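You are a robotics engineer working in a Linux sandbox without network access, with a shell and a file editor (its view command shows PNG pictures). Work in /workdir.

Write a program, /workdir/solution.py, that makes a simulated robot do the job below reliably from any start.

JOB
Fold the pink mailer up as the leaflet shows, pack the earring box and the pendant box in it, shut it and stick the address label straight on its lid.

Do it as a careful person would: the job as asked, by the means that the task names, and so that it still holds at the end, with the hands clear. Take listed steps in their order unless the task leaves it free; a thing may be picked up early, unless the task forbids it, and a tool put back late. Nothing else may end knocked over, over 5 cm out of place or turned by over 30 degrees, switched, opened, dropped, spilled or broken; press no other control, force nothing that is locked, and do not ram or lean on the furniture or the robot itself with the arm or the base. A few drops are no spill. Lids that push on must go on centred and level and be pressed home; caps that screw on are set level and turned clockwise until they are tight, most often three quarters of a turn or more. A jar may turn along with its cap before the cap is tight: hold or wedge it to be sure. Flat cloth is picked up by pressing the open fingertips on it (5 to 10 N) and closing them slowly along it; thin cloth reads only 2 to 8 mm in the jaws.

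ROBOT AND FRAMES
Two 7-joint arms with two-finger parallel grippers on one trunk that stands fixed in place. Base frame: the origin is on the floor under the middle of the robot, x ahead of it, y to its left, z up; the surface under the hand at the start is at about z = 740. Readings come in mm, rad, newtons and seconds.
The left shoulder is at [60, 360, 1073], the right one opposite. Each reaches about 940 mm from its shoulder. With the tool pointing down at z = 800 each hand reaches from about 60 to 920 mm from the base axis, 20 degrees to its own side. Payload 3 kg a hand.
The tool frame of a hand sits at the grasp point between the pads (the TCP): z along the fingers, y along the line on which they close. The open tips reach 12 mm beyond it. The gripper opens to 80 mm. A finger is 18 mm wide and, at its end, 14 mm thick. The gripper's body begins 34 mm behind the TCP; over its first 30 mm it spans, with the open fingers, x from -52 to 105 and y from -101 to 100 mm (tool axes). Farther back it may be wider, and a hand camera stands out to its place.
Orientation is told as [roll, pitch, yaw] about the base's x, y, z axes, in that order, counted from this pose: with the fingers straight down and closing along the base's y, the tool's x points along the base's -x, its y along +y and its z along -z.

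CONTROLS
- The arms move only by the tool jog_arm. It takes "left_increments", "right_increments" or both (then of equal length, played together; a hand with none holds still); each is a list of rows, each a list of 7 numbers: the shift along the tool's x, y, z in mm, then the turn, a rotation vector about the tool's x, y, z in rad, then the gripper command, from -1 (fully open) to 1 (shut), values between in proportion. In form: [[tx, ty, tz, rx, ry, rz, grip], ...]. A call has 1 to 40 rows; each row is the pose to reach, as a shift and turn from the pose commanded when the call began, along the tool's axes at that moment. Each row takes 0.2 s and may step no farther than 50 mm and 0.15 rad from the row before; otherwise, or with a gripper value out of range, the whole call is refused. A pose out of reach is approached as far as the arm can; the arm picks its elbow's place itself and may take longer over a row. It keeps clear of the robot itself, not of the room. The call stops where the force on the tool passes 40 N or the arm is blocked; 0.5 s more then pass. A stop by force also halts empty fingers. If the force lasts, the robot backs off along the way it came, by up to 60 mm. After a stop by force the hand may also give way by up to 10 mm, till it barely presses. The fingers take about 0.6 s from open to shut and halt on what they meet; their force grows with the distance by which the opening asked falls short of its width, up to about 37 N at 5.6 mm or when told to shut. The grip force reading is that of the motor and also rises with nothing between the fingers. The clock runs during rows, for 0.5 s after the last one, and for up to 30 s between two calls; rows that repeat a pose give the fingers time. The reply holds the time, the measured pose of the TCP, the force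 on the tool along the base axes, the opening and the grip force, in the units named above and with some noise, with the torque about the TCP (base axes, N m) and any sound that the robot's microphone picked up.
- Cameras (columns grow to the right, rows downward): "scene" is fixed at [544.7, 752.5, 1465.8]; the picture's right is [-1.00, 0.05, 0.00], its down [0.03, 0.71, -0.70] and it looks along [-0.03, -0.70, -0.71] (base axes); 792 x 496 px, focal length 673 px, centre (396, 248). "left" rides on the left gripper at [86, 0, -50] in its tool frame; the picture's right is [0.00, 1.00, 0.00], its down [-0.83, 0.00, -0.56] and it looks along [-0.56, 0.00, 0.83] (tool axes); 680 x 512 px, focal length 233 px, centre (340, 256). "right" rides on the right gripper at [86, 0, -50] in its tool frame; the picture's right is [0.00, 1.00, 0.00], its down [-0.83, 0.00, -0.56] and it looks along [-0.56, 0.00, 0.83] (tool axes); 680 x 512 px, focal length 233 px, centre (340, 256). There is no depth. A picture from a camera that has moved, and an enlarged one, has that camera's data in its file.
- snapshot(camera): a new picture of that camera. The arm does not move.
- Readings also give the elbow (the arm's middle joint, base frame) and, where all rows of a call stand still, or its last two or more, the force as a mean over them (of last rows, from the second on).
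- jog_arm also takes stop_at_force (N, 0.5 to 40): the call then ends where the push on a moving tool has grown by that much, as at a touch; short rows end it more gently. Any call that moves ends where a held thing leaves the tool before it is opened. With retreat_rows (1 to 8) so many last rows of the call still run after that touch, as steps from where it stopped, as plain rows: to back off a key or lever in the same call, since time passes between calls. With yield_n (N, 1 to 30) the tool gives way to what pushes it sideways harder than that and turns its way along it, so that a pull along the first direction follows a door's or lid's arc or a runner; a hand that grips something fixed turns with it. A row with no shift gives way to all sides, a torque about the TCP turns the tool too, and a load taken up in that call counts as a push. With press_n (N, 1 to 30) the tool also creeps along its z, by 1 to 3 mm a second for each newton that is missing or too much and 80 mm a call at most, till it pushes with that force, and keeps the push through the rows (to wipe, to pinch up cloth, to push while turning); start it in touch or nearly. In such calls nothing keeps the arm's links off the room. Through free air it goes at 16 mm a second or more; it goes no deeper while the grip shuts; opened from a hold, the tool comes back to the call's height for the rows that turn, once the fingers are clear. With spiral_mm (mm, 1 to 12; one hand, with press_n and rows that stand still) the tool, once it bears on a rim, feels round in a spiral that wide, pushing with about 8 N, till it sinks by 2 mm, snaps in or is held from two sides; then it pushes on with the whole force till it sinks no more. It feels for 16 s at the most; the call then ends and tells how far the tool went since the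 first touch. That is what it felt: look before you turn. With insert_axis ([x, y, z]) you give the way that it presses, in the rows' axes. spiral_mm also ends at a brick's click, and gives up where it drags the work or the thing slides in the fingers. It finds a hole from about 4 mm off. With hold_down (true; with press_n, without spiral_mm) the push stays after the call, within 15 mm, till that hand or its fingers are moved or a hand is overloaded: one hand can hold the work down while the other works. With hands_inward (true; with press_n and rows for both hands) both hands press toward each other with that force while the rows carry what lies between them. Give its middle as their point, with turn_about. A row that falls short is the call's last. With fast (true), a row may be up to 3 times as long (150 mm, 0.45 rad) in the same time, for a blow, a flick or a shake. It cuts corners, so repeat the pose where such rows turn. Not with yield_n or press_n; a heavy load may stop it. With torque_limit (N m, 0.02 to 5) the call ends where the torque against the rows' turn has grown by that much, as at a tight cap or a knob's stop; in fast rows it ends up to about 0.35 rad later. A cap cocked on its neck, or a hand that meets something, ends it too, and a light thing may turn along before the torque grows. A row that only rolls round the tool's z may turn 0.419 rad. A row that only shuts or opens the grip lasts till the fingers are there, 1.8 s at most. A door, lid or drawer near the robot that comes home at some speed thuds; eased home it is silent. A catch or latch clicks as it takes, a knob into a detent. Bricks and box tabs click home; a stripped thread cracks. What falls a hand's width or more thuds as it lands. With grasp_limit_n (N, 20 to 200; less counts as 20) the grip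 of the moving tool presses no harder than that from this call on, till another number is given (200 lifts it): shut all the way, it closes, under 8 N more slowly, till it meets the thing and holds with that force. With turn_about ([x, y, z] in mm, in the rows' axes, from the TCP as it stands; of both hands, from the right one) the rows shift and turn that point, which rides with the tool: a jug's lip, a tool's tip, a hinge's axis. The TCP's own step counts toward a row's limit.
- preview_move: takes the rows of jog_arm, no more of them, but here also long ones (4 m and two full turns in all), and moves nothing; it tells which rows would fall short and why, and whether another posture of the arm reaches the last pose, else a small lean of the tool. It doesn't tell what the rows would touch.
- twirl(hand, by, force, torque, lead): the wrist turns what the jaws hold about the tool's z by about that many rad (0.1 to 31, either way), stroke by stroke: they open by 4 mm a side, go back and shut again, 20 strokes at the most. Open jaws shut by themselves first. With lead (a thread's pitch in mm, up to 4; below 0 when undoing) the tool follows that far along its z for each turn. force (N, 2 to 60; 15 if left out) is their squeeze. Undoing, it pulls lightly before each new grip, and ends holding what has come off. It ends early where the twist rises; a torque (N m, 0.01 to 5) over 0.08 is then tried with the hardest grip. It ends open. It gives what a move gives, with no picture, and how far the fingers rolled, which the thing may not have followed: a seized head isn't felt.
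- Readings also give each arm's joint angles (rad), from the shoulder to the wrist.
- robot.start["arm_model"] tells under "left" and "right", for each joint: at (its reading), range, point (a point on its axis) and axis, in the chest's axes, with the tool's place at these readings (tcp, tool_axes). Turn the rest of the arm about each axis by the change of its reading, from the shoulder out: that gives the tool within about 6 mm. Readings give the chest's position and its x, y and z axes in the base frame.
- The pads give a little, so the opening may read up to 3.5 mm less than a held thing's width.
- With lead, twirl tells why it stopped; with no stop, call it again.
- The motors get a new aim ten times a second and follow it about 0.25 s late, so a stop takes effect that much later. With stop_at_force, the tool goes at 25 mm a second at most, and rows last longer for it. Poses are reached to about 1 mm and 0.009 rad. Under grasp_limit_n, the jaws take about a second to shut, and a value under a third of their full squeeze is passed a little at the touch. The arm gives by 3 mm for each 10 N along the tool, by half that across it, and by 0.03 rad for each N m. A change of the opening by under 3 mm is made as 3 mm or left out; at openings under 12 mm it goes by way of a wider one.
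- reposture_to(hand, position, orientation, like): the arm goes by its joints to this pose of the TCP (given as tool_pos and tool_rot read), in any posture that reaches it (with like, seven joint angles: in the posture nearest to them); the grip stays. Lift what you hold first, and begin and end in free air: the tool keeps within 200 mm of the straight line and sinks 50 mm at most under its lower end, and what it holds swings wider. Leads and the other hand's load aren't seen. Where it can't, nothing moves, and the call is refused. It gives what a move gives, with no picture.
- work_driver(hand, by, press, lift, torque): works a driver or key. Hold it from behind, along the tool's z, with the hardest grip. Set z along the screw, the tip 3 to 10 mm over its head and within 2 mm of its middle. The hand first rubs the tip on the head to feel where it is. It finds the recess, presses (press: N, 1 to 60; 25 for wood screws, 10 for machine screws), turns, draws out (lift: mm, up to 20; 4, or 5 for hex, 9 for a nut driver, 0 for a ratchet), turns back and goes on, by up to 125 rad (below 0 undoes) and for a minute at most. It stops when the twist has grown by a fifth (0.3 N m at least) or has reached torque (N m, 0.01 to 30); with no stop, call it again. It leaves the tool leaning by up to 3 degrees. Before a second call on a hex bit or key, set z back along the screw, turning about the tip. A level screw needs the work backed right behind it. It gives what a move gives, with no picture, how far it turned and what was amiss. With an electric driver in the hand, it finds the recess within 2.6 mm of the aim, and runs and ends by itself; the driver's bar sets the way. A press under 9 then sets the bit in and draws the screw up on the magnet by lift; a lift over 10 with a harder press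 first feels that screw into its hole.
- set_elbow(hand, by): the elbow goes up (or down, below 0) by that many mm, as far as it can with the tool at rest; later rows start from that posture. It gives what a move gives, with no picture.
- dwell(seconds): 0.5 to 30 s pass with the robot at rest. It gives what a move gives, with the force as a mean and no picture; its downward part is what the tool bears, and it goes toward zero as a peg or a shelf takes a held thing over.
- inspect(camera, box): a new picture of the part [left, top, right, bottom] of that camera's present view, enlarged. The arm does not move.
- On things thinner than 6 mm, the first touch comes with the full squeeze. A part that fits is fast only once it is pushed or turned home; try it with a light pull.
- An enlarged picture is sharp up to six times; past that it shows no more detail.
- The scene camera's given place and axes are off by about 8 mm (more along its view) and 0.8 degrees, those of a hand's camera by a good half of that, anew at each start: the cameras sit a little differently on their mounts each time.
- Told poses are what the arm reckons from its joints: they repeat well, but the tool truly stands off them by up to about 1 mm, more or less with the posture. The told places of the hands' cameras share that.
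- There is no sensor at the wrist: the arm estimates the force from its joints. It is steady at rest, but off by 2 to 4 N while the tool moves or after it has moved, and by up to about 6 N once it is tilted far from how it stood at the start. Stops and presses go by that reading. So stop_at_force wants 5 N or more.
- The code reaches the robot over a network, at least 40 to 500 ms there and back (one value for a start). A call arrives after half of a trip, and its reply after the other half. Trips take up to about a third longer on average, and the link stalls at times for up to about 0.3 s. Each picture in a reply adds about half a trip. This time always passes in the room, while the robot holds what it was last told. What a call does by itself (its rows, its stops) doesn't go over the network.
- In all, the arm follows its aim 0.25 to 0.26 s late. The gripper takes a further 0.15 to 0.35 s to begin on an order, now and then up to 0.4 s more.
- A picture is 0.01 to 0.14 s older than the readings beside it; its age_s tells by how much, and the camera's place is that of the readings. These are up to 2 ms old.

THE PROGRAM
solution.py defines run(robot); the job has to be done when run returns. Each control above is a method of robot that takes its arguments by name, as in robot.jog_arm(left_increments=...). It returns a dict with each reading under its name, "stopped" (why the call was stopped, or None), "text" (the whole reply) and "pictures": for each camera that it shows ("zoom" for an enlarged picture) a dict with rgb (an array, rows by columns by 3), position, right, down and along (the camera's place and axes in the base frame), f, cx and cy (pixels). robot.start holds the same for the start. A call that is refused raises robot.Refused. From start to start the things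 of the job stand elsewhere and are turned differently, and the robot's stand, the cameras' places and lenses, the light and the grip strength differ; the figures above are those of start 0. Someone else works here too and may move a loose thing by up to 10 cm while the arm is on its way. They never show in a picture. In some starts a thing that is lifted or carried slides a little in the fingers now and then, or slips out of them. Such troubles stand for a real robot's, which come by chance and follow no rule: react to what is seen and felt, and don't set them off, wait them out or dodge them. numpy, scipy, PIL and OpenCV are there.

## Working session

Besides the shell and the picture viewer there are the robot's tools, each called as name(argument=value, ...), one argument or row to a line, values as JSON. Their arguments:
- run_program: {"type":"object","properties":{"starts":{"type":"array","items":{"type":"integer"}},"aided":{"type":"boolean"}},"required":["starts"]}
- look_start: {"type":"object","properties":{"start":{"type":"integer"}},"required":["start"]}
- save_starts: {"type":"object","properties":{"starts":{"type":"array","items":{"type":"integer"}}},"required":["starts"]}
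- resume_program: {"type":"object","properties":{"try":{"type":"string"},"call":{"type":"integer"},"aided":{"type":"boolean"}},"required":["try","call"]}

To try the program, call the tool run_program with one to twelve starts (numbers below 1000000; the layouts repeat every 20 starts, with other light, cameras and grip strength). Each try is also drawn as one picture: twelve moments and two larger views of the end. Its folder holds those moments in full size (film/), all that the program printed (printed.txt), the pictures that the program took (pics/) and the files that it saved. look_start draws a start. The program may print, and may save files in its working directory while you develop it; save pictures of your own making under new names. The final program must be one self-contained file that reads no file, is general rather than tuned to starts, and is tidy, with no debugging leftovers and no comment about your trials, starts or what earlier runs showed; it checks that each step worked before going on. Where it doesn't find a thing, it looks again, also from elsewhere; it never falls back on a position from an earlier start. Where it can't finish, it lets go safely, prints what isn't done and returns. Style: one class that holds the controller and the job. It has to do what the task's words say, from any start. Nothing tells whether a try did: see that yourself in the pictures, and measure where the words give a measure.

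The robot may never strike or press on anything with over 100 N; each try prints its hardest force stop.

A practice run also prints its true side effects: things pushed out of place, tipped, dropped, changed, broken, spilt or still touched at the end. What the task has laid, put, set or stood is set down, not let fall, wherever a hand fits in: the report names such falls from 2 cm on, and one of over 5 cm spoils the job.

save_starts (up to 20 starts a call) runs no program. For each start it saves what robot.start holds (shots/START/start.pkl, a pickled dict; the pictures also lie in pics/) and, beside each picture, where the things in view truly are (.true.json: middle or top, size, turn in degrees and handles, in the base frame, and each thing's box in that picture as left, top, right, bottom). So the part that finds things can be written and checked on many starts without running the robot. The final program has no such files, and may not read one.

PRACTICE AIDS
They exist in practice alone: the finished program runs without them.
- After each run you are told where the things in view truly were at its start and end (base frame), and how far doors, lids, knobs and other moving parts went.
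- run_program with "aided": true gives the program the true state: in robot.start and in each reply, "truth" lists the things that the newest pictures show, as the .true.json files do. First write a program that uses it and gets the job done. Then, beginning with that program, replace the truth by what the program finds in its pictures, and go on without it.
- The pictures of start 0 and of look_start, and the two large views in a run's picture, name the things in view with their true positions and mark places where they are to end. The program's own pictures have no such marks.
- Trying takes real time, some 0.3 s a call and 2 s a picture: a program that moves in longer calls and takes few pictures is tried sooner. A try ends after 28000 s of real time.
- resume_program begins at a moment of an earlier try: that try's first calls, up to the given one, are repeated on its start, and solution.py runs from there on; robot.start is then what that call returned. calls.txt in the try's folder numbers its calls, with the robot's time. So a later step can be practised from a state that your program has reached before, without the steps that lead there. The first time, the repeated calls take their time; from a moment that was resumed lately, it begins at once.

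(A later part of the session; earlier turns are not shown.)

```bash
cd /workdir; sed -n 1,350p src/d_job.py
```

```text
# ---------------------------------------------------------------- the job

class Job:
    RAISE_PLACE = (510, 30, -80)
    ROLL_PLACE = (460, 80, -105)
    PACK_PLACE = (520, 30, -90)

    def __init__(self, robot):
        self.robot = robot
        self.reading = robot.start
        self.aim = {hand: self.measured(hand) for hand in (LEFT, RIGHT)}
        self.gap = {LEFT: 80, RIGHT: 80}
        self.mounts = {LEFT: np.zeros(6), RIGHT: np.zeros(6)}
        self.backgrounds = {}
        self.mailer, self.doubt = {}, {}
        self.table_edge, self.clicks = None, 0
        self.work_at(0, 0, FACING)

    def steps(self):
        return [
            ("find the mailer", self.survey),
            ("draw the mailer near", self.draw_near),
            ("fold the front wall up", self.fold_front_wall),
            ("fold the right front ear in", self.fold_front_ear, 1),
            ("fold the right back ear in", self.fold_back_ear, 1),
            ("fold the left front ear in", self.fold_front_ear, -1),
            ("fold the left back ear in", self.fold_back_ear, -1),
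            ("crease the left wall", self.crease_left_wall),
            ("raise the back wall and lock the left wall", self.lock_left_wall),
            ("turn the right back ear in again", self.refold_back_ear),
            ("lock the right wall", self.lock_right_wall),
            ("set the mailer square", self.set_square),
            ("pack the pendant box", self.pack, PENDANT_BOX, 25),
            ("pack the earring box", self.pack, EARRING_BOX, -24),
            ("fold the tuck flap and the right lid wing", self.fold_tuck_and_wing),
            ("fold the left lid wing", self.fold_left_wing),
            ("shut the lid", self.shut_lid),
            ("stick the label on", self.stick_label),
            ("press the label down", self.press_label),
        ]

    def run(self):
        steps = self.steps()
        for number, (name, step, *arguments) in enumerate(steps):
            if not self.attempt(name, step, arguments):
                print("Not done:", "; ".join(name for name, *_ in steps[number:]))
                return
        print("The mailer is folded, packed, shut and labelled.")

    def attempt(self, name, step, arguments):
        for _ in range(1):
            try:
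                step(*arguments)
                return True
            except (Trouble, self.robot.Refused) as trouble:
                print(f"Could not {name}: {trouble}")
        return False

    # ---- moving

    def work_at(self, x, y, yaw):
        self.origin, self.axes = vec(x, y, TABLE), turn(Z, yaw)

    def work_on(self, state):
        self.work_at(state["x"], state["y"], state["yaw"])

    def measured(self, hand):
        """The fingertips' place and the tool axes in the base frame."""
        axes = Rotation.from_euler("xyz", self.reading[f"{hand}_tool_rot"]).as_matrix() @ FLAT_TOOL
        return vec(*self.reading[f"{hand}_tool_pos"]) + TIP * axes[:, 2], axes

    def tip(self, hand):
        return (self.aim[hand][0] - self.origin) @ self.axes

    def local(self, state):
        """A thing's middle in the working frame."""
        return (middle(state) - self.origin) @ self.axes

    def give(self, hand):
        """How far the fingertips are pushed off their aim."""
        return (self.measured(hand)[0] - self.aim[hand][0]) @ self.axes

    def hear(self, reading):
        self.reading = reading
        self.clicks += sum(line.count("click") for line in reading["text"].splitlines() if "heard" in line)

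    def wait(self, seconds):
        self.hear(self.robot.dwell(seconds=seconds))

    def follow(self, hand, poses, step=30, **options):
        """Move through poses of the working frame in rows of at most step mm; long rows are for free air."""
        targets = [(*self.aim[hand], self.gap[hand])]
        for new_tip, new_axes, *gap in poses:
            tip, axes, _ = targets[-1]
            self.gap[hand] = gap[0] if gap else self.gap[hand]
            new_tip, new_axes = self.origin + self.axes @ new_tip, axes if new_axes is None else self.axes @ new_axes
            before, after = split(hand, axes), split(hand, new_axes)
            count = int(max(1, np.ceil(np.linalg.norm(new_tip - tip) / step - 1e-6),
                            np.ceil(np.linalg.norm(after - before) / (0.1 if step < 40 else 0.14))))
            targets += [(tip + (new_tip - tip) * share, join(before + (after - before) * share), self.gap[hand])
                        for share in np.arange(1, count + 1) / count]
        self.play(hand, targets[1:], **options)
        if np.linalg.norm(targets[-1][0] - targets[-2][0]) > 7:
            self.settle(hand)

    def play(self, hand, targets, **options):
        """Send targets of the base frame as rows; slow rows are taken up again after a jolt."""
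        jolts = 0
        while targets:
            batch, (tip, axes) = targets[:40], self.aim[hand]
            rows = [np.r_[(t - TIP * a[:, 2] - tip) @ axes + TIP * Z, Rotation.from_matrix(axes.T @ a).as_rotvec(),
                          1 - gap / 40].tolist() for t, a, gap in batch]
            self.hear(self.robot.jog_arm(**{f"{hand}_increments": rows}, **options))
            self.aim[hand], done = batch[-1][:2], len(batch)
            stopped, short = self.reading["stopped"], re.search(r"row (\d+):.*?short by ([\d.]+) mm", self.reading["text"])
            if stopped:
                self.aim[hand] = self.measured(hand)
                row = re.search(r"row (\d+)", stopped)
                done = int(row[1]) - 1 if row else len(batch) - 1
                if "left the tool" not in stopped:
                    jolts += 1
                    if jolts > 2 or np.linalg.norm(np.diff([[0] * 7] + rows, axis=0)[done, :3]) > 10:
                        raise Stopped(f"the {hand} hand was {stopped}")
                    done = min(range(done, max(done - 10, -1), -1),
                               key=lambda k: round(np.linalg.norm(batch[k][0] - self.aim[hand][0])))
            elif short:
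                self.aim[hand], done = self.measured(hand), int(short[1])
                if float(short[2]) > 12:
                    raise Trouble(f"the {hand} hand falls {short[2]} mm short")
            targets = targets[done:]

    def settle(self, hand):
        """An arm that has given way under a load keeps that offset; take it out while the hand is free."""
        (tip, axes), (real_tip, real_axes) = self.aim[hand], self.measured(hand)
        turned = Rotation.from_matrix(axes.T @ real_axes).magnitude() > 0.012
        if turned or np.linalg.norm(real_tip - tip) > 1.8:
            self.aim[hand] = real_tip, real_axes if turned else axes
            self.follow(hand, [((tip - self.origin) @ self.axes, self.axes.T @ axes)], step=5)

    def go(self, hand, tip, axes=None, gap=None, step=30, **options):
        self.follow(hand, [(vec(*tip), axes, self.gap[hand] if gap is None else gap)], step, **options)

    def shift(self, hand, by, step=30, **options):
        self.go(hand, self.tip(hand) + by, step=step, **options)

    def grip(self, hand, gap, **options):
        self.follow(hand, [(self.tip(hand), None, gap)] * 3, **options)

    def pinch(self, hand, thickness=3):
        """Shut the fingers on card and make sure that it is there."""
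        self.grip(hand, 0)
        if not thickness - 2 < self.reading[f"{hand}_finger_gap"] < thickness + 3:
            raise Trouble(f"the {hand} hand has missed the card")

    def press(self, hand, tip):
        """Bear slowly on something, aiming at a point within it; the arm's give sets the force."""
        with suppress(Stopped):
            self.go(hand, tip, step=1.5)

    def rise(self, hand, height=130):
        self.shift(hand, 8 * Z, step=4)
        self.shift(hand, max(12, height - self.tip(hand)[2]) * Z)

    def park(self, side):
        """Hold a hand high over its own side of the table."""
        frame = self.origin, self.axes
        self.work_at(0, 0, FACING)
        self.go(HAND[side], (side * 330, 480, 260), DOWN, step=45)
        self.origin, self.axes = frame

    def hold_down(self, hand, u, v, lean, depth, hover=100):
        """Pin the card to the table with the open fingertips, the hand leaning toward the back."""
        axes = turn(X, -lean) @ DOWN
        self.follow(hand, [(vec(u, v, z + sink(axes)), axes, 80) for z in (hover, 7)])
        self.go(hand, (u, v, sink(axes) - depth), step=1.5)

    def haul(self, hand, poses, place):
        """Go through poses on the mailer while taking it along to a place."""
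        start = vec(*(self.mailer[key] for key in ("x", "y", "yaw")))
        moved = []
        for number, (tip, axes) in enumerate(poses, 1):
            x, y, yaw = start + (place - start) * number / len(poses)
            frame = turn(Z, yaw)
            moved.append(((vec(x, y, TABLE) + frame @ tip - self.origin) @ self.axes, self.axes.T @ frame @ axes))
        self.follow(hand, moved)
        self.mailer.update(zip(("x", "y", "yaw"), place))
        self.work_on(self.mailer)

    def way_to(self, place):
        """How far the mailer is from a place, in mm, with a degree counting as three."""
        x, y, yaw = place
        return max(np.hypot(x - self.mailer["x"], y - self.mailer["y"]), 3 * abs(yaw - self.mailer["yaw"]))

    # ---- looking

    def view(self, hand):
        """A picture from a hand at rest, with the corrected camera and the part that the hands leave free."""
        self.wait(0.5)
        picture = self.robot.snapshot(camera=hand)["pictures"][hand]
        view = dict(camera=hand, f=picture["f"], centre=vec(picture["cx"], picture["cy"]) - 0.5,
                    told=(vec(*picture["position"]), np.c_[picture["right"], picture["down"], picture["along"]]),
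                    log=np.log(np.float32(picture["rgb"]) + 8))
        mount(view, self.mounts[hand])
        hands = [body for each in self.aim for body in
                 hand_solids(*self.measured(each), self.reading[f"{each}_finger_gap"])[:5 if each == hand else 7]]
        view["free"] = np.pad(1 - draw(view, hands)[4:-4, 4:-4], 4)
        if hand not in self.backgrounds:
            table = project(view, np.stack(np.meshgrid(range(380, 860, 8), range(-520, 520, 8), [TABLE]), -1)[:, :, 0])
            self.backgrounds[hand] = np.median(sample(view["log"], table)[sample(view["free"], table) > 0.9], 0)
        view["background"] = self.backgrounds[hand]
        return view

    def measure(self, views, expected):
        """Fit the mailer to views; expected gives the angles of hinges that may have changed much."""
        guess = {**self.mailer, **expected}
        slack = {key: 3 for key in MAILER["panels"] if key in guess}
        slack.update(dict.fromkeys(expected, 12), x=15, y=15, yaw=6)
        state, doubt, share = fit(views, MAILER, guess, slack)
        if share < 0.6:
            guess = search(views[-1], MAILER, guess, 130, np.arange(-45, 46, 3))[1]
            state, doubt, share = max((state, doubt, share), fit(views, MAILER, guess, slack), key=lambda f: f[2])
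        state.update(expected)
        for key in expected:
            state[key] = scan(views, MAILER, state, key, range(-30 if "front ear" in key else 0, 125, 3))
        return fit(views, MAILER, state, slack, reaches=(5, 4, 3, 3))

    def look(self, hand, expected=None):
        """Find the mailer anew, from farther up if need be, and work in its frame."""
        for _ in range(3):
            state, doubt, share = self.measure([self.view(hand)], expected or {})
            if share > 0.5 and max(doubt["x"], doubt["y"], doubt["yaw"] * 2) < 1.5:
                self.mailer, self.doubt = state, doubt
                self.work_on(state)
                return
            self.shift(hand, 40 * Z)
        raise Trouble("the mailer is not seen as expected")

    def require(self, key, least, most=180):
        if not least <= self.mailer[key] <= most:
            raise Trouble(f"the {key} stands at {self.mailer[key]:.0f} degrees")

    def survey(self):
        """Find the flat mailer and, from several views of it, the hand cameras' mounting errors."""
        for side in HAND:
            self.park(side)
        self.work_at(0, 0, FACING)
        views, guess = [], None
        for side, hand in HAND.items():
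            views.append(self.view(hand))
            self.go(hand, (side * 70, 450, 250), DOWN, step=45)
            views.append(self.view(hand))
            if guess is None:
                ahead = dict(x=550, y=0, z=TABLE + 1.5, yaw=FACING)
                guess = search(views[-1], MAILER, ahead, 250, np.arange(-180, 180, 4))[1]
            for u, v, yaw in ((130, 560, 90), (-40, 520, -55)):
                self.go(hand, (side * u, v, 230), turn(Z, side * yaw) @ DOWN, step=45)
                views.append(self.view(hand))
            self.park(side)
        slack = dict(x=20, y=20, yaw=8)
        guess = fit(views[1:2], MAILER, guess, slack)[0]
        self.mailer, self.doubt, share = fit(views, MAILER, guess, slack, self.mounts)
        if share < 0.6:
            raise Trouble("the views of the flat mailer do not agree")
        self.table_edge = table_edge(views)
        self.work_on(self.mailer)

    def find(self, hand, thing, guess, reach, **slack):
        return locate(self.view(hand), thing, guess, reach, **slack)

    def close_in(self, hand, thing, height, viewpoints, hovers, **slack):
        """Find a thing from one of the viewpoints, then come near by the hovers while it is seen to lie still."""
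        for x, y, z in viewpoints:
            self.work_at(x, y, FACING)
            self.go(hand, (0, 0, z), DOWN, gap=80, step=45)
            state, reached = self.find(hand, thing, dict(x=x + 30, y=y, z=TABLE + height, yaw=FACING), 250), 0
            for _ in range(8):
                if state is None:
                    break
                self.work_on(state)
                if reached == len(hovers):
                    return state
                self.follow(hand, hovers[reached])
                before, state = state, self.find(hand, thing, state, 130, **slack)
                reached += 1
                if state is None or np.hypot(state["x"] - before["x"], state["y"] - before["y"]) > 10:
                    self.shift(hand, max(0, z - 50 - self.tip(hand)[2]) * Z)
                    reached = 0
        raise Trouble(f"the {thing['name']} is not found")

    # ---- folding the tray

    def draw_near(self):
        """Slide the blank square to the table's edge, pressing on the wall top that lies farther from it."""
        side = 1 if self.mailer["yaw"] > FACING else -1
        hand, place = HAND[side], vec(self.table_edge + 74, -4, FACING + 7)
        axes = turn(Y, -side * 20) @ tool(-Z, side * X)
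        spot = vec(side * 155, 0, sink(axes) - 0.5)
        for _ in range(5):
            self.go(hand, (side * 110, 0, 150), turn(Y, side * 20) @ axes, gap=80, step=45)
            self.look(hand)
            way = self.way_to(place)
            if way < 6:
                self.go(hand, (side * 160, 0, 140), DOWN, step=45)
                return
            self.follow(hand, [(spot + 60 * Z, axes), (spot + 8 * Z, axes)])
            self.go(hand, spot, step=1.5)
            here = vec(*(self.mailer[key] for key in ("x", "y", "yaw")))
            self.haul(hand, [(spot, axes)] * int(way / 3 + 1), here + (place - here) * 1.12)
            self.rise(hand, 60)
        raise Trouble("the mailer does not follow the hand")

    def lift_edge(self, hand, at, reach, bite, preload, relief, angle, hover=80):
        """Feel for a flat flap's edge with the back of a finger and swing it up; returns the flap's reach."""
        outward, low = at(1, 0)[0] - at(0, 0)[0], 1.5 - bite
        self.follow(hand, [at(reach + 6, hover), at(reach + 6, 5)])
        self.follow(hand, [at(reach + 6, low)], step=2)
        out = reach - preload
        for _ in range(5):
            self.follow(hand, [at(out, low)], step=2)
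            give = self.give(hand) @ outward
            if give > preload - 0.6:
                break
            out -= max(1, preload - give)
        else:
            raise Trouble("no edge is felt")
        reach = out + give
        self.follow(hand, [at(*flap_arc(reach - preload * max(0, 1 - a / 50) + relief * min(a / 90, 1), bite, a)
                              + (0, 1.5 * max(0, 1 - a / 30))) for a in [1.5, 3, 5, 7.5, *span(10, angle, 3.5)]])
        return reach

    def fold_front_wall(self):
        self.go(LEFT, (-130, -70, 120), tool(-Z, -X), gap=0, step=45)
        self.go(RIGHT, (85, 26, 130), DOWN, step=45)
        self.look(RIGHT)
        self.hold_down(RIGHT, 85, 26, 8, 4.5)
        at = finger_face(vec(-63, -54, 0), -Y, -X, -7)
        reach = self.lift_edge(LEFT, at, 61, 10, 1, 0, 156, hover=50)
        self.wait(7)
        self.follow(LEFT, [at(*flap_arc(reach, 10, a)) for a in span(151, 70, 6)])
        self.rise(LEFT)
        self.rise(RIGHT)
        self.look(LEFT, {"front wall": 86, "left front ear": -15, "right front ear": -15})
        self.require("front wall", 70)

    def fold_front_ear(self, side):
        hand, other, ear = HAND[side], HAND[-side], part(side, "front ear")
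        self.go(hand, (side * 160, -54, 130))
        self.go(other, (-side * 60, 165, 130), DOWN)
        self.go(hand, (side * 120, -10, 130), tool(-Z, side * X), gap=36)
        self.look(hand, {ear: self.mailer[ear]})
```

```bash
cd /workdir; sed -n 351,700p src/d_job.py; cat src/dev.py
```

```text
        self.hold_down(other, -side * 60, 168, 4, 3)
        wall, now = self.mailer["front wall"], self.mailer[ear]
        self.follow(hand, [front_ear_pinch(side, wall, now, 56)])
        self.follow(hand, [front_ear_pinch(side, wall, now)], step=12)
        self.pinch(hand)
        self.follow(hand, [front_ear_pinch(side, 87, a) for a in span(now, 150, 5.5)])
        self.wait(6)
        self.follow(hand, [front_ear_pinch(side, 87, a) for a in span(150, 90, 6)])
        self.grip(hand, 30)
        self.follow(hand, [front_ear_pinch(side, 87, 90, 56)])
        self.rise(other)
        self.go(hand, (side * 70, -10, 115))
        self.look(hand, {ear: 86, "front wall": 86})
        self.go(hand, (side * 170, 0, 130), DOWN)
        self.require(ear, 70)

    def fold_back_ear(self, side):
        hand, other, ear = HAND[side], HAND[-side], part(side, "back ear")
        self.go(other, (-side * 116, 26, 130))
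        self.go(hand, (side * 110, 83, 130), DOWN, gap=80)
        self.look(hand)
        self.hold_down(other, -side * 116, 26, 4, 4.5)
        reach = self.lift_edge(hand, finger_face(vec(side * 80, 83, 0), side * X, -Y, -2.5, 80), 50, 1.5, 3.2, 1, 46)
        self.wait(1)
        at = finger_face(vec(side * 80, 83, 0), side * X, -Y, 0, 46)
        self.shift(hand, vec(side * 15, 0, 0), step=5)
        self.follow(hand, [at(reach + 4, 30), at(reach + 4, 8)], step=10)
        most = 140 if side > 0 else 150
        self.follow(hand, [at(*flap_arc(reach, 11, a)) for a in span(20, most, 4.5)])
        self.wait(6)
        self.follow(hand, [at(*flap_arc(reach, 11, a)) for a in span(most - 5, 70, 8)])
        self.rise(hand, 110)
        self.go(hand, (side * 70, 130, 120))
        self.look(hand, {ear: 0.58 * most})
        self.go(hand, (side * 170, 40, 130))
        if side > 0:
            self.rise(other)
        self.require(ear, 65)

    def curl_wall(self, side):
        """Bend an inner wall up so that a pad can get under its edge."""
        hand, inner = HAND[side], part(side, "inner wall")
        self.lift_edge(hand, finger_face(vec(side * 147.3, 0, 0), side * X, -Y, 2), 63, 2, 2.6, 3, 66)
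        self.wait(4)
        self.shift(hand, vec(side * 45, 0, 10), step=8)
        self.rise(hand, 100)
        self.look(hand, {inner: 17, part(side, "wall top"): 11})

    def roll_wall(self, side, keys, v, pitch):
        hand = HAND[side]
        tip, axes, gap = roll_pose(side, *keys[0], v, pitch, out=8)
        self.follow(hand, [(tip + 70 * Z, axes, gap), (tip, axes)])
        self.follow(hand, [roll_pose(side, *keys[0], v, pitch)], step=2)
        self.follow(hand, roll_path(side, keys, v, pitch))

    def crease_left_wall(self):
        """Roll the left wall once while the back wall still lies flat, so that it stays hooked over."""
        keys = [(0, 28, 70), (20, 35, 70), (45, 45, 70), (70, 55, 70), (90, 65, 70),
                (90, 90, 70), (90, 110, 60), (90, 130, 45), (90, 150, 30)]
        self.curl_wall(-1)
        self.roll_wall(-1, keys, -12, 6)
        self.wait(6)
        self.follow(LEFT, roll_path(-1, keys[:2:-1], -12, 6))
        self.rise(LEFT, 150)
        self.rise(RIGHT)
        self.go(LEFT, (-180, 0, 150), DOWN)
        self.look(LEFT, {"left outer wall": 50, "left wall top": 34, "left inner wall": 50})

    def squeeze_wall(self, side, v):
        """Straddle a rolled wall, squeeze its tabs over their slots and press them in with the palm."""
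        hand, clicks = HAND[side], self.clicks
        for harder in range(5):
            self.go(hand, (side * 76, v, 28), DOWN, gap=20, step=2)
            self.follow(hand, [(vec(side * 78.7, v, 27), turn(Y, side * lean) @ DOWN, 15) for lean in span(0, 7 + harder, 1.5)])
            self.go(hand, (side * 79, v, 24), DOWN, step=1)
            self.press(hand, (side * 79, v, 15 - harder / 2))
            self.grip(hand, 0)
            self.wait(1)
            self.grip(hand, 26)
            self.press(hand, (side * 79, v, 10 - harder / 2))
            if self.clicks > clicks:
                self.rise(hand, 150)
                self.mailer.update({part(side, name): 90 for name in ("outer wall", "wall top", "inner wall")})
                return
            self.wait(4)
        raise Trouble("the tabs do not click")

    def lock_left_wall(self):
        """Raise the back wall by its right ear, and hold it while the left wall is rolled over both ears."""
        self.go(LEFT, (-240, 30, 160))
        self.go(RIGHT, (130, 120, 130), DOWN, gap=30)
        self.look(RIGHT)
        ear = self.mailer["right back ear"]
        self.follow(RIGHT, [back_ear_pinch(0, ear, 60)])
        self.follow(RIGHT, [back_ear_pinch(0, ear)], step=12)
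        self.pinch(RIGHT)
        poses = [back_ear_pinch(a, np.interp(a, [30, 72], [ear, 48])) for a in [*span(2, 45, 2.05), *span(47, 90, 2.7)]]
        self.haul(RIGHT, poses[:22], self.RAISE_PLACE)
        self.follow(RIGHT, poses[22:])
        self.go(LEFT, (-170, -10, 140), gap=80)
        self.look(LEFT, {"back wall": 90, "right back ear": 48})
        self.require("back wall", 80)
        tip, axes, _ = wall_push(-1, 50, 54, 80, 24, out=10)
        self.follow(LEFT, [(tip + (-20, 0, 70), axes), (tip + (-3, 0, 10), axes)])
        self.go(LEFT, tip, step=4)
        keys = [(54, 80, 24), (54, 52, 24), (46, 48, 19), (36, 44, 10), (30, 34, 4), (27, 22, 0)]
        self.follow(LEFT, [wall_push(-1, a, *keys[0]) for a in span(48, 90, 3)])
        self.follow(LEFT, [wall_push(-1, 90, *key) for first, last in zip(keys, keys[1:])
                           for key in np.linspace(first, last, 6)[1:]])
        self.squeeze_wall(-1, -8)
        self.grip(RIGHT, 30)
        self.follow(RIGHT, [back_ear_pinch(90, 48, 60)], step=10)
        self.go(RIGHT, (190, -20, 150), DOWN, gap=80)
        self.look(RIGHT, {"right back ear": 65})

    def hold_left_wall(self):
        self.go(LEFT, (-79.7, -38, 100), turn(X, 15) @ DOWN, gap=30)
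        self.go(LEFT, (-79.7, -46, 68))
        self.go(LEFT, (-79.7, -38, 38), step=8)
        self.pinch(LEFT, 9.5)
        self.go(LEFT, (-79.7, -38, 35.5), step=1)

    def carry(self, place, roll=0):
        """Slide the mailer to a place by its left wall."""
        axes = turn(X, 15) @ DOWN
        self.haul(LEFT, [(vec(-79.7, -38, 38), axes)] * int(self.way_to(place) / 5 + 2), place)
        self.go(LEFT, (-79.7, -38, 35.5), turn(Y, roll) @ axes, step=1)

    def refold_back_ear(self):
        self.hold_left_wall()
        self.carry(self.ROLL_PLACE, roll=1)
        self.look(RIGHT)
        now = self.mailer["right back ear"]
        tip, axes, gap = back_ear_push(now, 6)
        self.follow(RIGHT, [(tip + (25, -20, 50), axes, gap), (tip + (20, 0, 0), axes)])
        self.go(RIGHT, tip, step=5)
        self.follow(RIGHT, [back_ear_push(a) for a in span(now + 5, 145, 5)])
        self.wait(6)
        self.follow(RIGHT, [back_ear_push(a) for a in span(145, 65, 10)])
        self.shift(RIGHT, vec(30, -10, 60))
        self.go(RIGHT, (190, -20, 150), DOWN)
        self.look(RIGHT, {"right back ear": 86})

    def lock_right_wall(self):
        self.go(RIGHT, (200, 0, 130), DOWN, gap=0)
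        self.look(RIGHT)
        self.curl_wall(1)
        self.roll_wall(1, [(0, 28, 50), (20, 35, 60), (45, 45, 70), (70, 55, 70), (90, 65, 70), (90, 90, 70),
                           (90, 110, 60), (90, 130, 45), (90, 150, 30), (90, 165, 20)], -5, 0)
        self.squeeze_wall(1, -5)
        self.mailer.update({part(side, name): 90 for side in HAND for name in ("front ear", "back ear")})

    def set_square(self):
        self.go(RIGHT, (280, -40, 200), DOWN)
        self.carry(self.PACK_PLACE)
        self.grip(LEFT, 30)
        self.rise(LEFT, 130)
        self.go(LEFT, (-120, -70, 130), DOWN, gap=80)
        self.look(LEFT, {"front wall": 90, "back wall": 90, "lid": 0})

    # ---- packing

    def pick(self, box):
        """Lift a jewellery box by its long sides, off the board or the table."""
        state = self.close_in(LEFT, box, BOARD_HEIGHT + BOX_LID_HEIGHT, [(520, 320, 200), (620, 300, 260), (450, 400, 260)],
                              [[(vec(0, -6, 110), DOWN, box["width"] + 24)], [(vec(0, -6, 55), None)]], z=5)
        floor = BOARD_HEIGHT if state["z"] - TABLE - BOX_LID_HEIGHT > BOARD_HEIGHT / 2 else 0
        self.go(LEFT, (0, -6, floor + 28), step=8)
        self.go(LEFT, (0, -6, floor + 7), step=3)
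        self.grip(LEFT, 0, grasp_limit_n=20)
        self.require_held(box)
        self.shift(LEFT, 12 * Z, step=4)
        self.go(LEFT, (0, -6, 88), step=20)
        self.require_held(box)

    def require_held(self, box):
        if abs(self.reading["left_finger_gap"] - box["width"]) > 5:
            raise Trouble(f"the {box['name']} is not between the fingers")

    def pack(self, box, u):
        """Set a jewellery box down in the mailer, so far right of its middle."""
        self.pick(box)
        for hover in ((-190, -60, 88), (u, -30, 88)):
            self.work_on(self.mailer)
            self.go(LEFT, hover, DOWN, step=20)
            self.require_held(box)
            self.look(LEFT)
        x, y, z = self.origin + self.axes @ (self.tip(LEFT) + (0, 6, 5))
        held = self.find(LEFT, box, dict(x=x, y=y, z=z, yaw=self.mailer["yaw"]), 20, z=5, pitch=10)
        if held is None:
            raise Trouble(f"the {box['name']} is not seen in the hand")
        v = min(1, 2 - (self.local(held) - self.tip(LEFT))[1])
        self.go(LEFT, (u, v, 84), DOWN, step=10)
        self.go(LEFT, (u, v, 35), step=8)
        self.go(LEFT, (u, v, 22), step=2)
        self.grip(LEFT, box["width"] + 3, grasp_limit_n=200)
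        self.go(LEFT, (u, v, 80), step=15)
        self.go(LEFT, (u, -10, 110), gap=80)
        x, y, z = self.origin + self.axes @ vec(u, 2, 3 + BOX_LID_HEIGHT)
        lying = self.find(LEFT, box, dict(x=x, y=y, z=z, yaw=self.mailer["yaw"]), 40)
        self.follow(LEFT, [(vec(u - 20, -50, 130), None), (vec(-190, -60, 130), None)])
        if lying is None:
            raise Trouble(f"the {box['name']} is not seen in the mailer")

    # ---- shutting

    def fold_wing(self, side):
        hand = HAND[side]
        tip, axes, gap = wing_push(side, 0)
        self.follow(hand, [(tip + (side * 50, 20, 65), axes, gap), (tip + 12 * Y, axes)])
        self.go(hand, tip, step=3)
        self.follow(hand, [wing_push(side, a) for a in span(5, 161, 5)])
        self.wait(6)
        self.follow(hand, [wing_push(side, a) for a in span(150, 80, 10)])
        self.shift(hand, vec(side * 80, 0, 60))
        self.look(hand, {part(side, "lid wing"): 92})

    def fold_tuck_and_wing(self):
        self.go(LEFT, (-170, -60, 130), DOWN)
        self.look(LEFT)
        self.follow(LEFT, [(vec(-230, -10, 210), DOWN), (*lid_corner_pinch(70), 30)])
        self.follow(LEFT, [lid_corner_pinch()], step=10)
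        self.pinch(LEFT)
        tip, axes, gap = tuck_push(0)
        self.follow(RIGHT, [(vec(260, 60, 260), axes, gap), (tip + (0, 15, 50), axes), (tip + 12 * Y, axes)])
        self.go(RIGHT, tip, step=3)
        self.follow(RIGHT, [tuck_push(a) for a in span(4, 116, 4)])
        self.wait(6)
        self.follow(RIGHT, [tuck_push(a) for a in span(110, 50, 8)])
        self.go(RIGHT, (200, 60, 260))
        self.look(RIGHT, {"tuck flap": 64})
        self.fold_wing(1)

    def fold_left_wing(self):
        tuck = self.mailer["tuck flap"] - 4
        self.follow(RIGHT, [(vec(200, -30, 260), tool(-Z, X), 40), tuck_pinch(tuck, 60)])
        self.follow(RIGHT, [tuck_pinch(tuck)], step=10)
        self.pinch(RIGHT)
        self.shift(RIGHT, -3 * Z, step=1)
        self.grip(LEFT, 30)
        self.follow(LEFT, [lid_corner_pinch(70)], step=15)
        self.fold_wing(-1)
        self.shift(RIGHT, 3 * Z, step=1)
        self.grip(RIGHT, 40)
        self.follow(RIGHT, [tuck_pinch(tuck, 50)], step=10)

    def shut_lid(self):
        self.go(LEFT, (-230, -10, 200), turn(Y, -20) @ tool(-Z, -X), gap=80)
        self.go(RIGHT, (0, 0, 260), tool(-Z, X))
        self.look(LEFT, {"tuck flap": 62})
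        tuck = self.mailer["tuck flap"]
        tip, axes, gap = lid_straddle(0, tuck - 15, 0)
        self.follow(RIGHT, [(tip + 40 * Z, axes, gap), (tip, axes)], step=20)
        self.follow(RIGHT, [lid_straddle(np.interp(a, [60, 80], [0, 6]), a, 0) for a in span(tuck - 12, 90, 3.3)]
                    + [lid_straddle(6, a, lean) for a, lean in np.linspace((90, 0), (115, -27), 10)[1:]]
                    + [lid_straddle(lid, 115, lid - 33) for lid in span(8, 68, 2)])
        self.follow(RIGHT, [lid_straddle(lid, 115, lean, True) for lid, lean in np.linspace((68, 35), (72, 0), 10)]
                    + [lid_straddle(lid, 115, 0, True) for lid in span(72, 91, 1.5)])
        self.wait(3)
        self.rise(RIGHT, 90)
        self.go(RIGHT, (0, -35, 90), gap=0)
        self.go(RIGHT, (0, -35, 67), step=8)
        self.go(RIGHT, (0, -35, 57), step=1)
        self.rise(RIGHT, 200)
        self.park(1)
        self.mailer.update({"tuck flap": 92, "left lid wing": 92, "right lid wing": 92})
        self.go(LEFT, (-170, -20, 110))
        self.look(LEFT, {"lid": 90})
        self.require("lid", 86)
        self.go(LEFT, (-200, 0, 250), DOWN)

    # ---- the label

    def peel_label(self):
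        """Pinch the end of the label that stands out of the feeder and draw it up and off."""
        pinch = vec(-8, -27, FEEDER_HEIGHT + 7)
        outside = pinch + 70 * LABEL_AWAY
        self.close_in(RIGHT, LABEL, FEEDER_HEIGHT, [(520, -320, 240), (600, -300, 280), (450, -400, 280)],
                      [[(vec(0, 30, 170), DOWN, 80)],
                       [(outside + 60 * Z, LABEL_AXES, 40), (outside - 8 * Z, LABEL_AXES)]])
        self.go(RIGHT, pinch, LABEL_AXES, step=8)
        self.grip(RIGHT, 0)
        self.shift(RIGHT, vec(0, 8, 56), step=2)
        self.shift(RIGHT, 30 * Z, step=5)

    def label_slip(self):
        """How the label lies in the right hand's pinch, as the left camera sees it."""
        tip, axes = self.measured(RIGHT)
        axes = axes @ LABEL_AXES.T @ LABEL_TILT
        view = seen_in(self.view(LEFT), tip + axes @ LABEL_HOLD, axes)
        slip = locate(view, LOOSE_LABEL, dict(x=0, y=0, z=0, yaw=0), 25, pitch=3)
        if slip is None:
            raise Trouble("the label is not seen in the hand")
        return slip

    def stick_label(self):
        """Touch the label's free end to the lid, bend it down, pin it with the left hand and let go of it."""
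        self.work_on(self.mailer)
        self.go(LEFT, (-60, 130, 230), tool(-Z, Y), gap=80, step=45)
        self.peel_label()
        self.work_on(self.mailer)
        self.go(LEFT, (LABEL_PLACE, 90, 200))
        self.look(LEFT)
        self.follow(RIGHT, [(vec(LABEL_PLACE - 8, -7, z), LABEL_AXES) for z in (170, 130)], step=20)
        self.look(LEFT)
        slip = self.label_slip()
        path = [label_pinch(vec(LABEL_PLACE - 8, v, z), slip)
                for v, z in ((-7, 125), (-7, 112), (-15, 102), (-20.5, 93), (-24, 85), (-25.5, 79.5))]
        self.follow(RIGHT, path, step=2)
        axes = turn(X, -26) @ tool(-Z, Y)
        self.follow(LEFT, [(vec(LABEL_PLACE, 80, 150), axes, 0), (vec(LABEL_PLACE, 60, 130), axes),
                           (vec(LABEL_PLACE, 23, 74), axes)])
        self.press(LEFT, (LABEL_PLACE, 23, 62.5))
        self.follow(RIGHT, [(self.tip(RIGHT) + (0, 3.2, 3.8), None, 16)] * 3)
        self.shift(RIGHT, vec(-8, -28, 0), step=1.5)
        self.shift(RIGHT, vec(-10, -20, 15), step=5)
        self.go(RIGHT, (0, -120, 200))
        self.go(LEFT, (LABEL_PLACE, 23, 80), step=5)
        self.go(LEFT, (-100, 100, 170))
        self.go(RIGHT, (150, -60, 240))
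        self.park(1)

    def press_label(self):
        self.go(LEFT, (LABEL_PLACE, 40, 170), tool(-Z, Y), gap=80)
        self.look(LEFT)
        for v in (12, -4, -18, -31):
            self.go(LEFT, (LABEL_PLACE, v, 80), tool(-Z, Y), gap=0)
            self.go(LEFT, (LABEL_PLACE, v, 67), step=5)
            self.press(LEFT, (LABEL_PLACE, v, 58))
            self.go(LEFT, (LABEL_PLACE, v, 80), step=8)
        self.go(LEFT, (LABEL_PLACE, 40, 170), gap=80)
        self.look(LEFT)
        x, y, z = self.origin + self.axes @ vec(LABEL_PLACE, 0, LID_HEIGHT)
        label = self.find(LEFT, LOOSE_LABEL, dict(x=x, y=y, z=z, yaw=self.mailer["yaw"]), 40)
        self.park(-1)
        if label is None or abs(label["yaw"] - self.mailer["yaw"]) > 8:
            raise Trouble("the label is not seen straight on the lid")


def run(robot):
    Job(robot).run()


# ================= dev wrapper (not part of the final program)
import pickle, sys, traceback, inspect as _insp
np.set_printoptions(suppress=True,precision=1,linewidth=250)
_LOG=open('log.txt','w')
def _p(*a): _LOG.write(' '.join(map(str,a))+'\n'); _LOG.flush()
_print=print
def print(*a): _p('PRINT',*a); _print(*a)
_ab=lambda k:''.join(w[0] for w in k.split())
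_RG=[[-2.86,2.86],[-1.73,1.73],[-2.86,2.86],[0.1,3.04],[-2.86,2.86],[-0.576,3.12],[-3.65,2.08]]
class _Robot:
    def __init__(s,r): s.r=r; s.n=0; s.start=r.start; s.Refused=r.Refused; s.th={}; s.pic=None; s.fresh={}
    def __getattr__(s,k):
        def f(**kw):
            o=getattr(s.r,k)(**kw); s.n+=1
            t=o.get('truth') or []
            if isinstance(t,dict): t=t['things']
            if k in('snapshot','inspect'): s.fresh={x['name']:x for x in t}; s.pic=list(o['pictures'].values())[0]
            s.th.update({x['name']:x for x in t})
            return o
        return f
class Dev(Job):
    KEEP=('aim','gap','mounts','backgrounds','mailer','doubt','clicks','origin','axes')
    def steps(s):
        S=Job.steps(s); return S[FIRST:LAST]
    def attempt(s,name,step,arguments):
        i=[x[0] for x in Job.steps(s)].index(name)
        s.states[i]=(s.robot.n,pickle.dumps({k:v for k,v in s.__dict__.items() if k not in('robot','reading','states','track','seen','stage')}).hex()); pickle.dump(s.states,open('states.pkl','wb'))
        s.stage=i; _p(f'=== {i} {name} #{s.robot.n} t={s.reading["time_s"]:.0f}')
        ok=Job.attempt(s,name,step,arguments); pickle.dump(s.track,open('track.pkl','wb'))
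        if ok and i+1==LAST:
            s.states[i+1]=(s.robot.n,pickle.dumps({k:v for k,v in s.__dict__.items() if k not in('robot','reading','states','track','seen','stage')}).hex()); pickle.dump(s.states,open('states.pkl','wb'))
        if not ok:
            for c in('left','right','scene'): s.robot.snapshot(camera=c)
        return ok
    def line(s): return ','.join(f'{f.function}:{f.lineno}' for f in _insp.stack(0)[2:] if f.function not in('go','shift','grip','rise','follow','measure','look','view','find'))  .split(',attempt')[0].split(',run:')[0]
    def follow(s,hand,poses,step=30,**kw):
        a=s.aim[hand]; fr=(s.origin,s.axes)
        try: return Job.follow(s,hand,poses,step,**kw)
        finally:
            o=s.reading; g=LEFT if hand==RIGHT else RIGHT; f=lambda k:(vec(*o[k+'_force'])@s.axes).round().astype(int)
            s.track.append((s.stage,hand,a,[(s.origin+s.axes@p[0],None if p[1] is None else s.axes@p[1],*p[2:]) for p in poses],s.gap[hand],s.aim[g],s.gap[g],o[hand+'_joint angles'],fr))
            m=[min(q-a,c-q) for q,(a,c) in zip(o[hand+'_joint angles'],_RG)]
            _p(f" m#{s.robot.n} {s.line()} {hand[0]}{s.tip(hand)} e{s.give(hand)} a{np.degrees(Rotation.from_matrix(s.aim[hand][1].T@s.measured(hand)[1]).magnitude()):.1f} F{f(hand)} g{o[hand+'_finger_gap']:.1f} oF{f(g)} q{np.argmin(m)+1}:{min(m):.2f}",o['stopped'] or '',*[l for l in o['text'].split('\n') if 'heard' in l or 'short' in l])
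    def view(s,hand):
        v=Job.view(s,hand); v['n']=s.robot.n
        s.seen[s.robot.n]=dict(view={k:x for k,x in v.items() if k not in('log','free')},hands={h:(s.measured(h),s.reading[h+'_finger_gap']) for h in s.aim},truth=s.robot.fresh,mailer=dict(s.mailer),where=s.line())
        s.seen[s.robot.n]['jpg']=cv2.imencode('.png',s.robot.pic['rgb'])[1]
        pickle.dump(s.seen.pop(s.robot.n),open(f'view{s.robot.n:04d}.pkl','wb'))
        return v
    def measure(s,views,expected,*a,**k):
        st,d,sh=r=Job.measure(s,views,expected,*a,**k); T=s.robot.fresh; t=T.get('pink mailer')
        pickle.dump((expected,r),open(f'fit{s.robot.n:04d}.pkl','wb'))
        tr=lambda k:('%.0f'%T['pink mailer '+k]['now'] if 'pink mailer '+k in T else '?')
        _p(f" L#{s.robot.n} {s.line()} {views[-1]['camera'][0]} sh{sh:.2f} ({st['x']:.1f},{st['y']:.1f},{st['yaw']:.1f})±{max(d['x'],d['y']):.1f}",(f"err{vec(st['x'],st['y'],st['yaw'])-(*t['centre'][:2],t['yaw'])} tilt{t['tilt']}" if t else ''),
           *[f"{_ab(k)}{'*' if k in expected else ''}={st[k]:.0f}±{d.get(k,0):.0f}/{tr(k)}" for k in MAILER['panels'] if k in st and (k in expected or tr(k)!='?' and abs(st[k]-float(tr(k)))>3)])
        return r
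    def label_slip(s):
        r=Job.label_slip(s); _p(' SLIP',s.robot.n,{k:round(float(v),1) for k,v in r.items()}); return r
    def find(s,hand,thing,guess,reach,**k):
        st=Job.find(s,hand,thing,guess,reach,**k); t=s.robot.fresh.get(thing['name'].replace('label','address label'))
        _p(f" F#{s.robot.n} {s.line()} {thing['name']}",st and vec(st['x'],st['y'],st['yaw'],st['z']-740,st.get('pitch',0)),'err',st and t and vec(st['x'],st['y'],st['yaw'])-(*t['centre'][:2],t['yaw']))
        return st
def run(robot):
    r=_Robot(robot); j=Dev(r); j.states={}; j.track=[]; j.seen={}; j.stage=FIRST
    if RESUME: r.n=RESUME[0]; j.__dict__.update(pickle.loads(bytes.fromhex(RESUME[1])))
    try: exp(j) if 'exp' in globals() else j.run()
    except Exception: _p(traceback.format_exc())
    _p('mounts',j.mounts,'t=%.0f'%j.reading['time_s'])
def pv(s,hand,poses,gap=None):
    tip,axes=s.aim[hand]; rows=[]
    for t,a,*g in poses:
        t=s.origin+s.axes@t; a=axes if a is None else s.axes@a
        rows.append(np.r_[(t-TIP*a[:,2]-tip)@axes+TIP*Z,Rotation.from_matrix(axes.T@a).as_rotvec(),1-(g[0] if g else s.gap[hand])/40].tolist())
    return s.robot.preview_move(**{hand+'_increments':rows})['text']
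def probe(s,hand,tag=''):
    s.robot.snapshot(camera=hand); _p('PROBE',tag,*[f"{_ab(k[12:])}={v['now']:.0f}" for k,v in sorted(s.robot.fresh.items()) if 'now' in v and abs(v['now'])>1])
```

```bash
cd /workdir; ./mk2; cat lv
```

```text
#!/bin/bash
# ./lv RUN_START [pattern] [width] : stage, look and trouble lines (or lines matching the pattern)
r=${1%_*}; s=${1#*_}; f=$(printf "/workdir/runs/%03d_start%s/log.txt" $((10#$r)) $s)
if [ -z "$2" ]; then grep -vE '^ m#|^PRINT Not done' $f; grep -E '^ m#.*(heard|short|stop|force)' $f | sed 's/hand out of reach, approached as far as the arm can//'; else grep -E "$2" $f; fi | sed -e 's/  */ /g' -e 's/\[ /[/g' | cut -c1-${3:-220}
```

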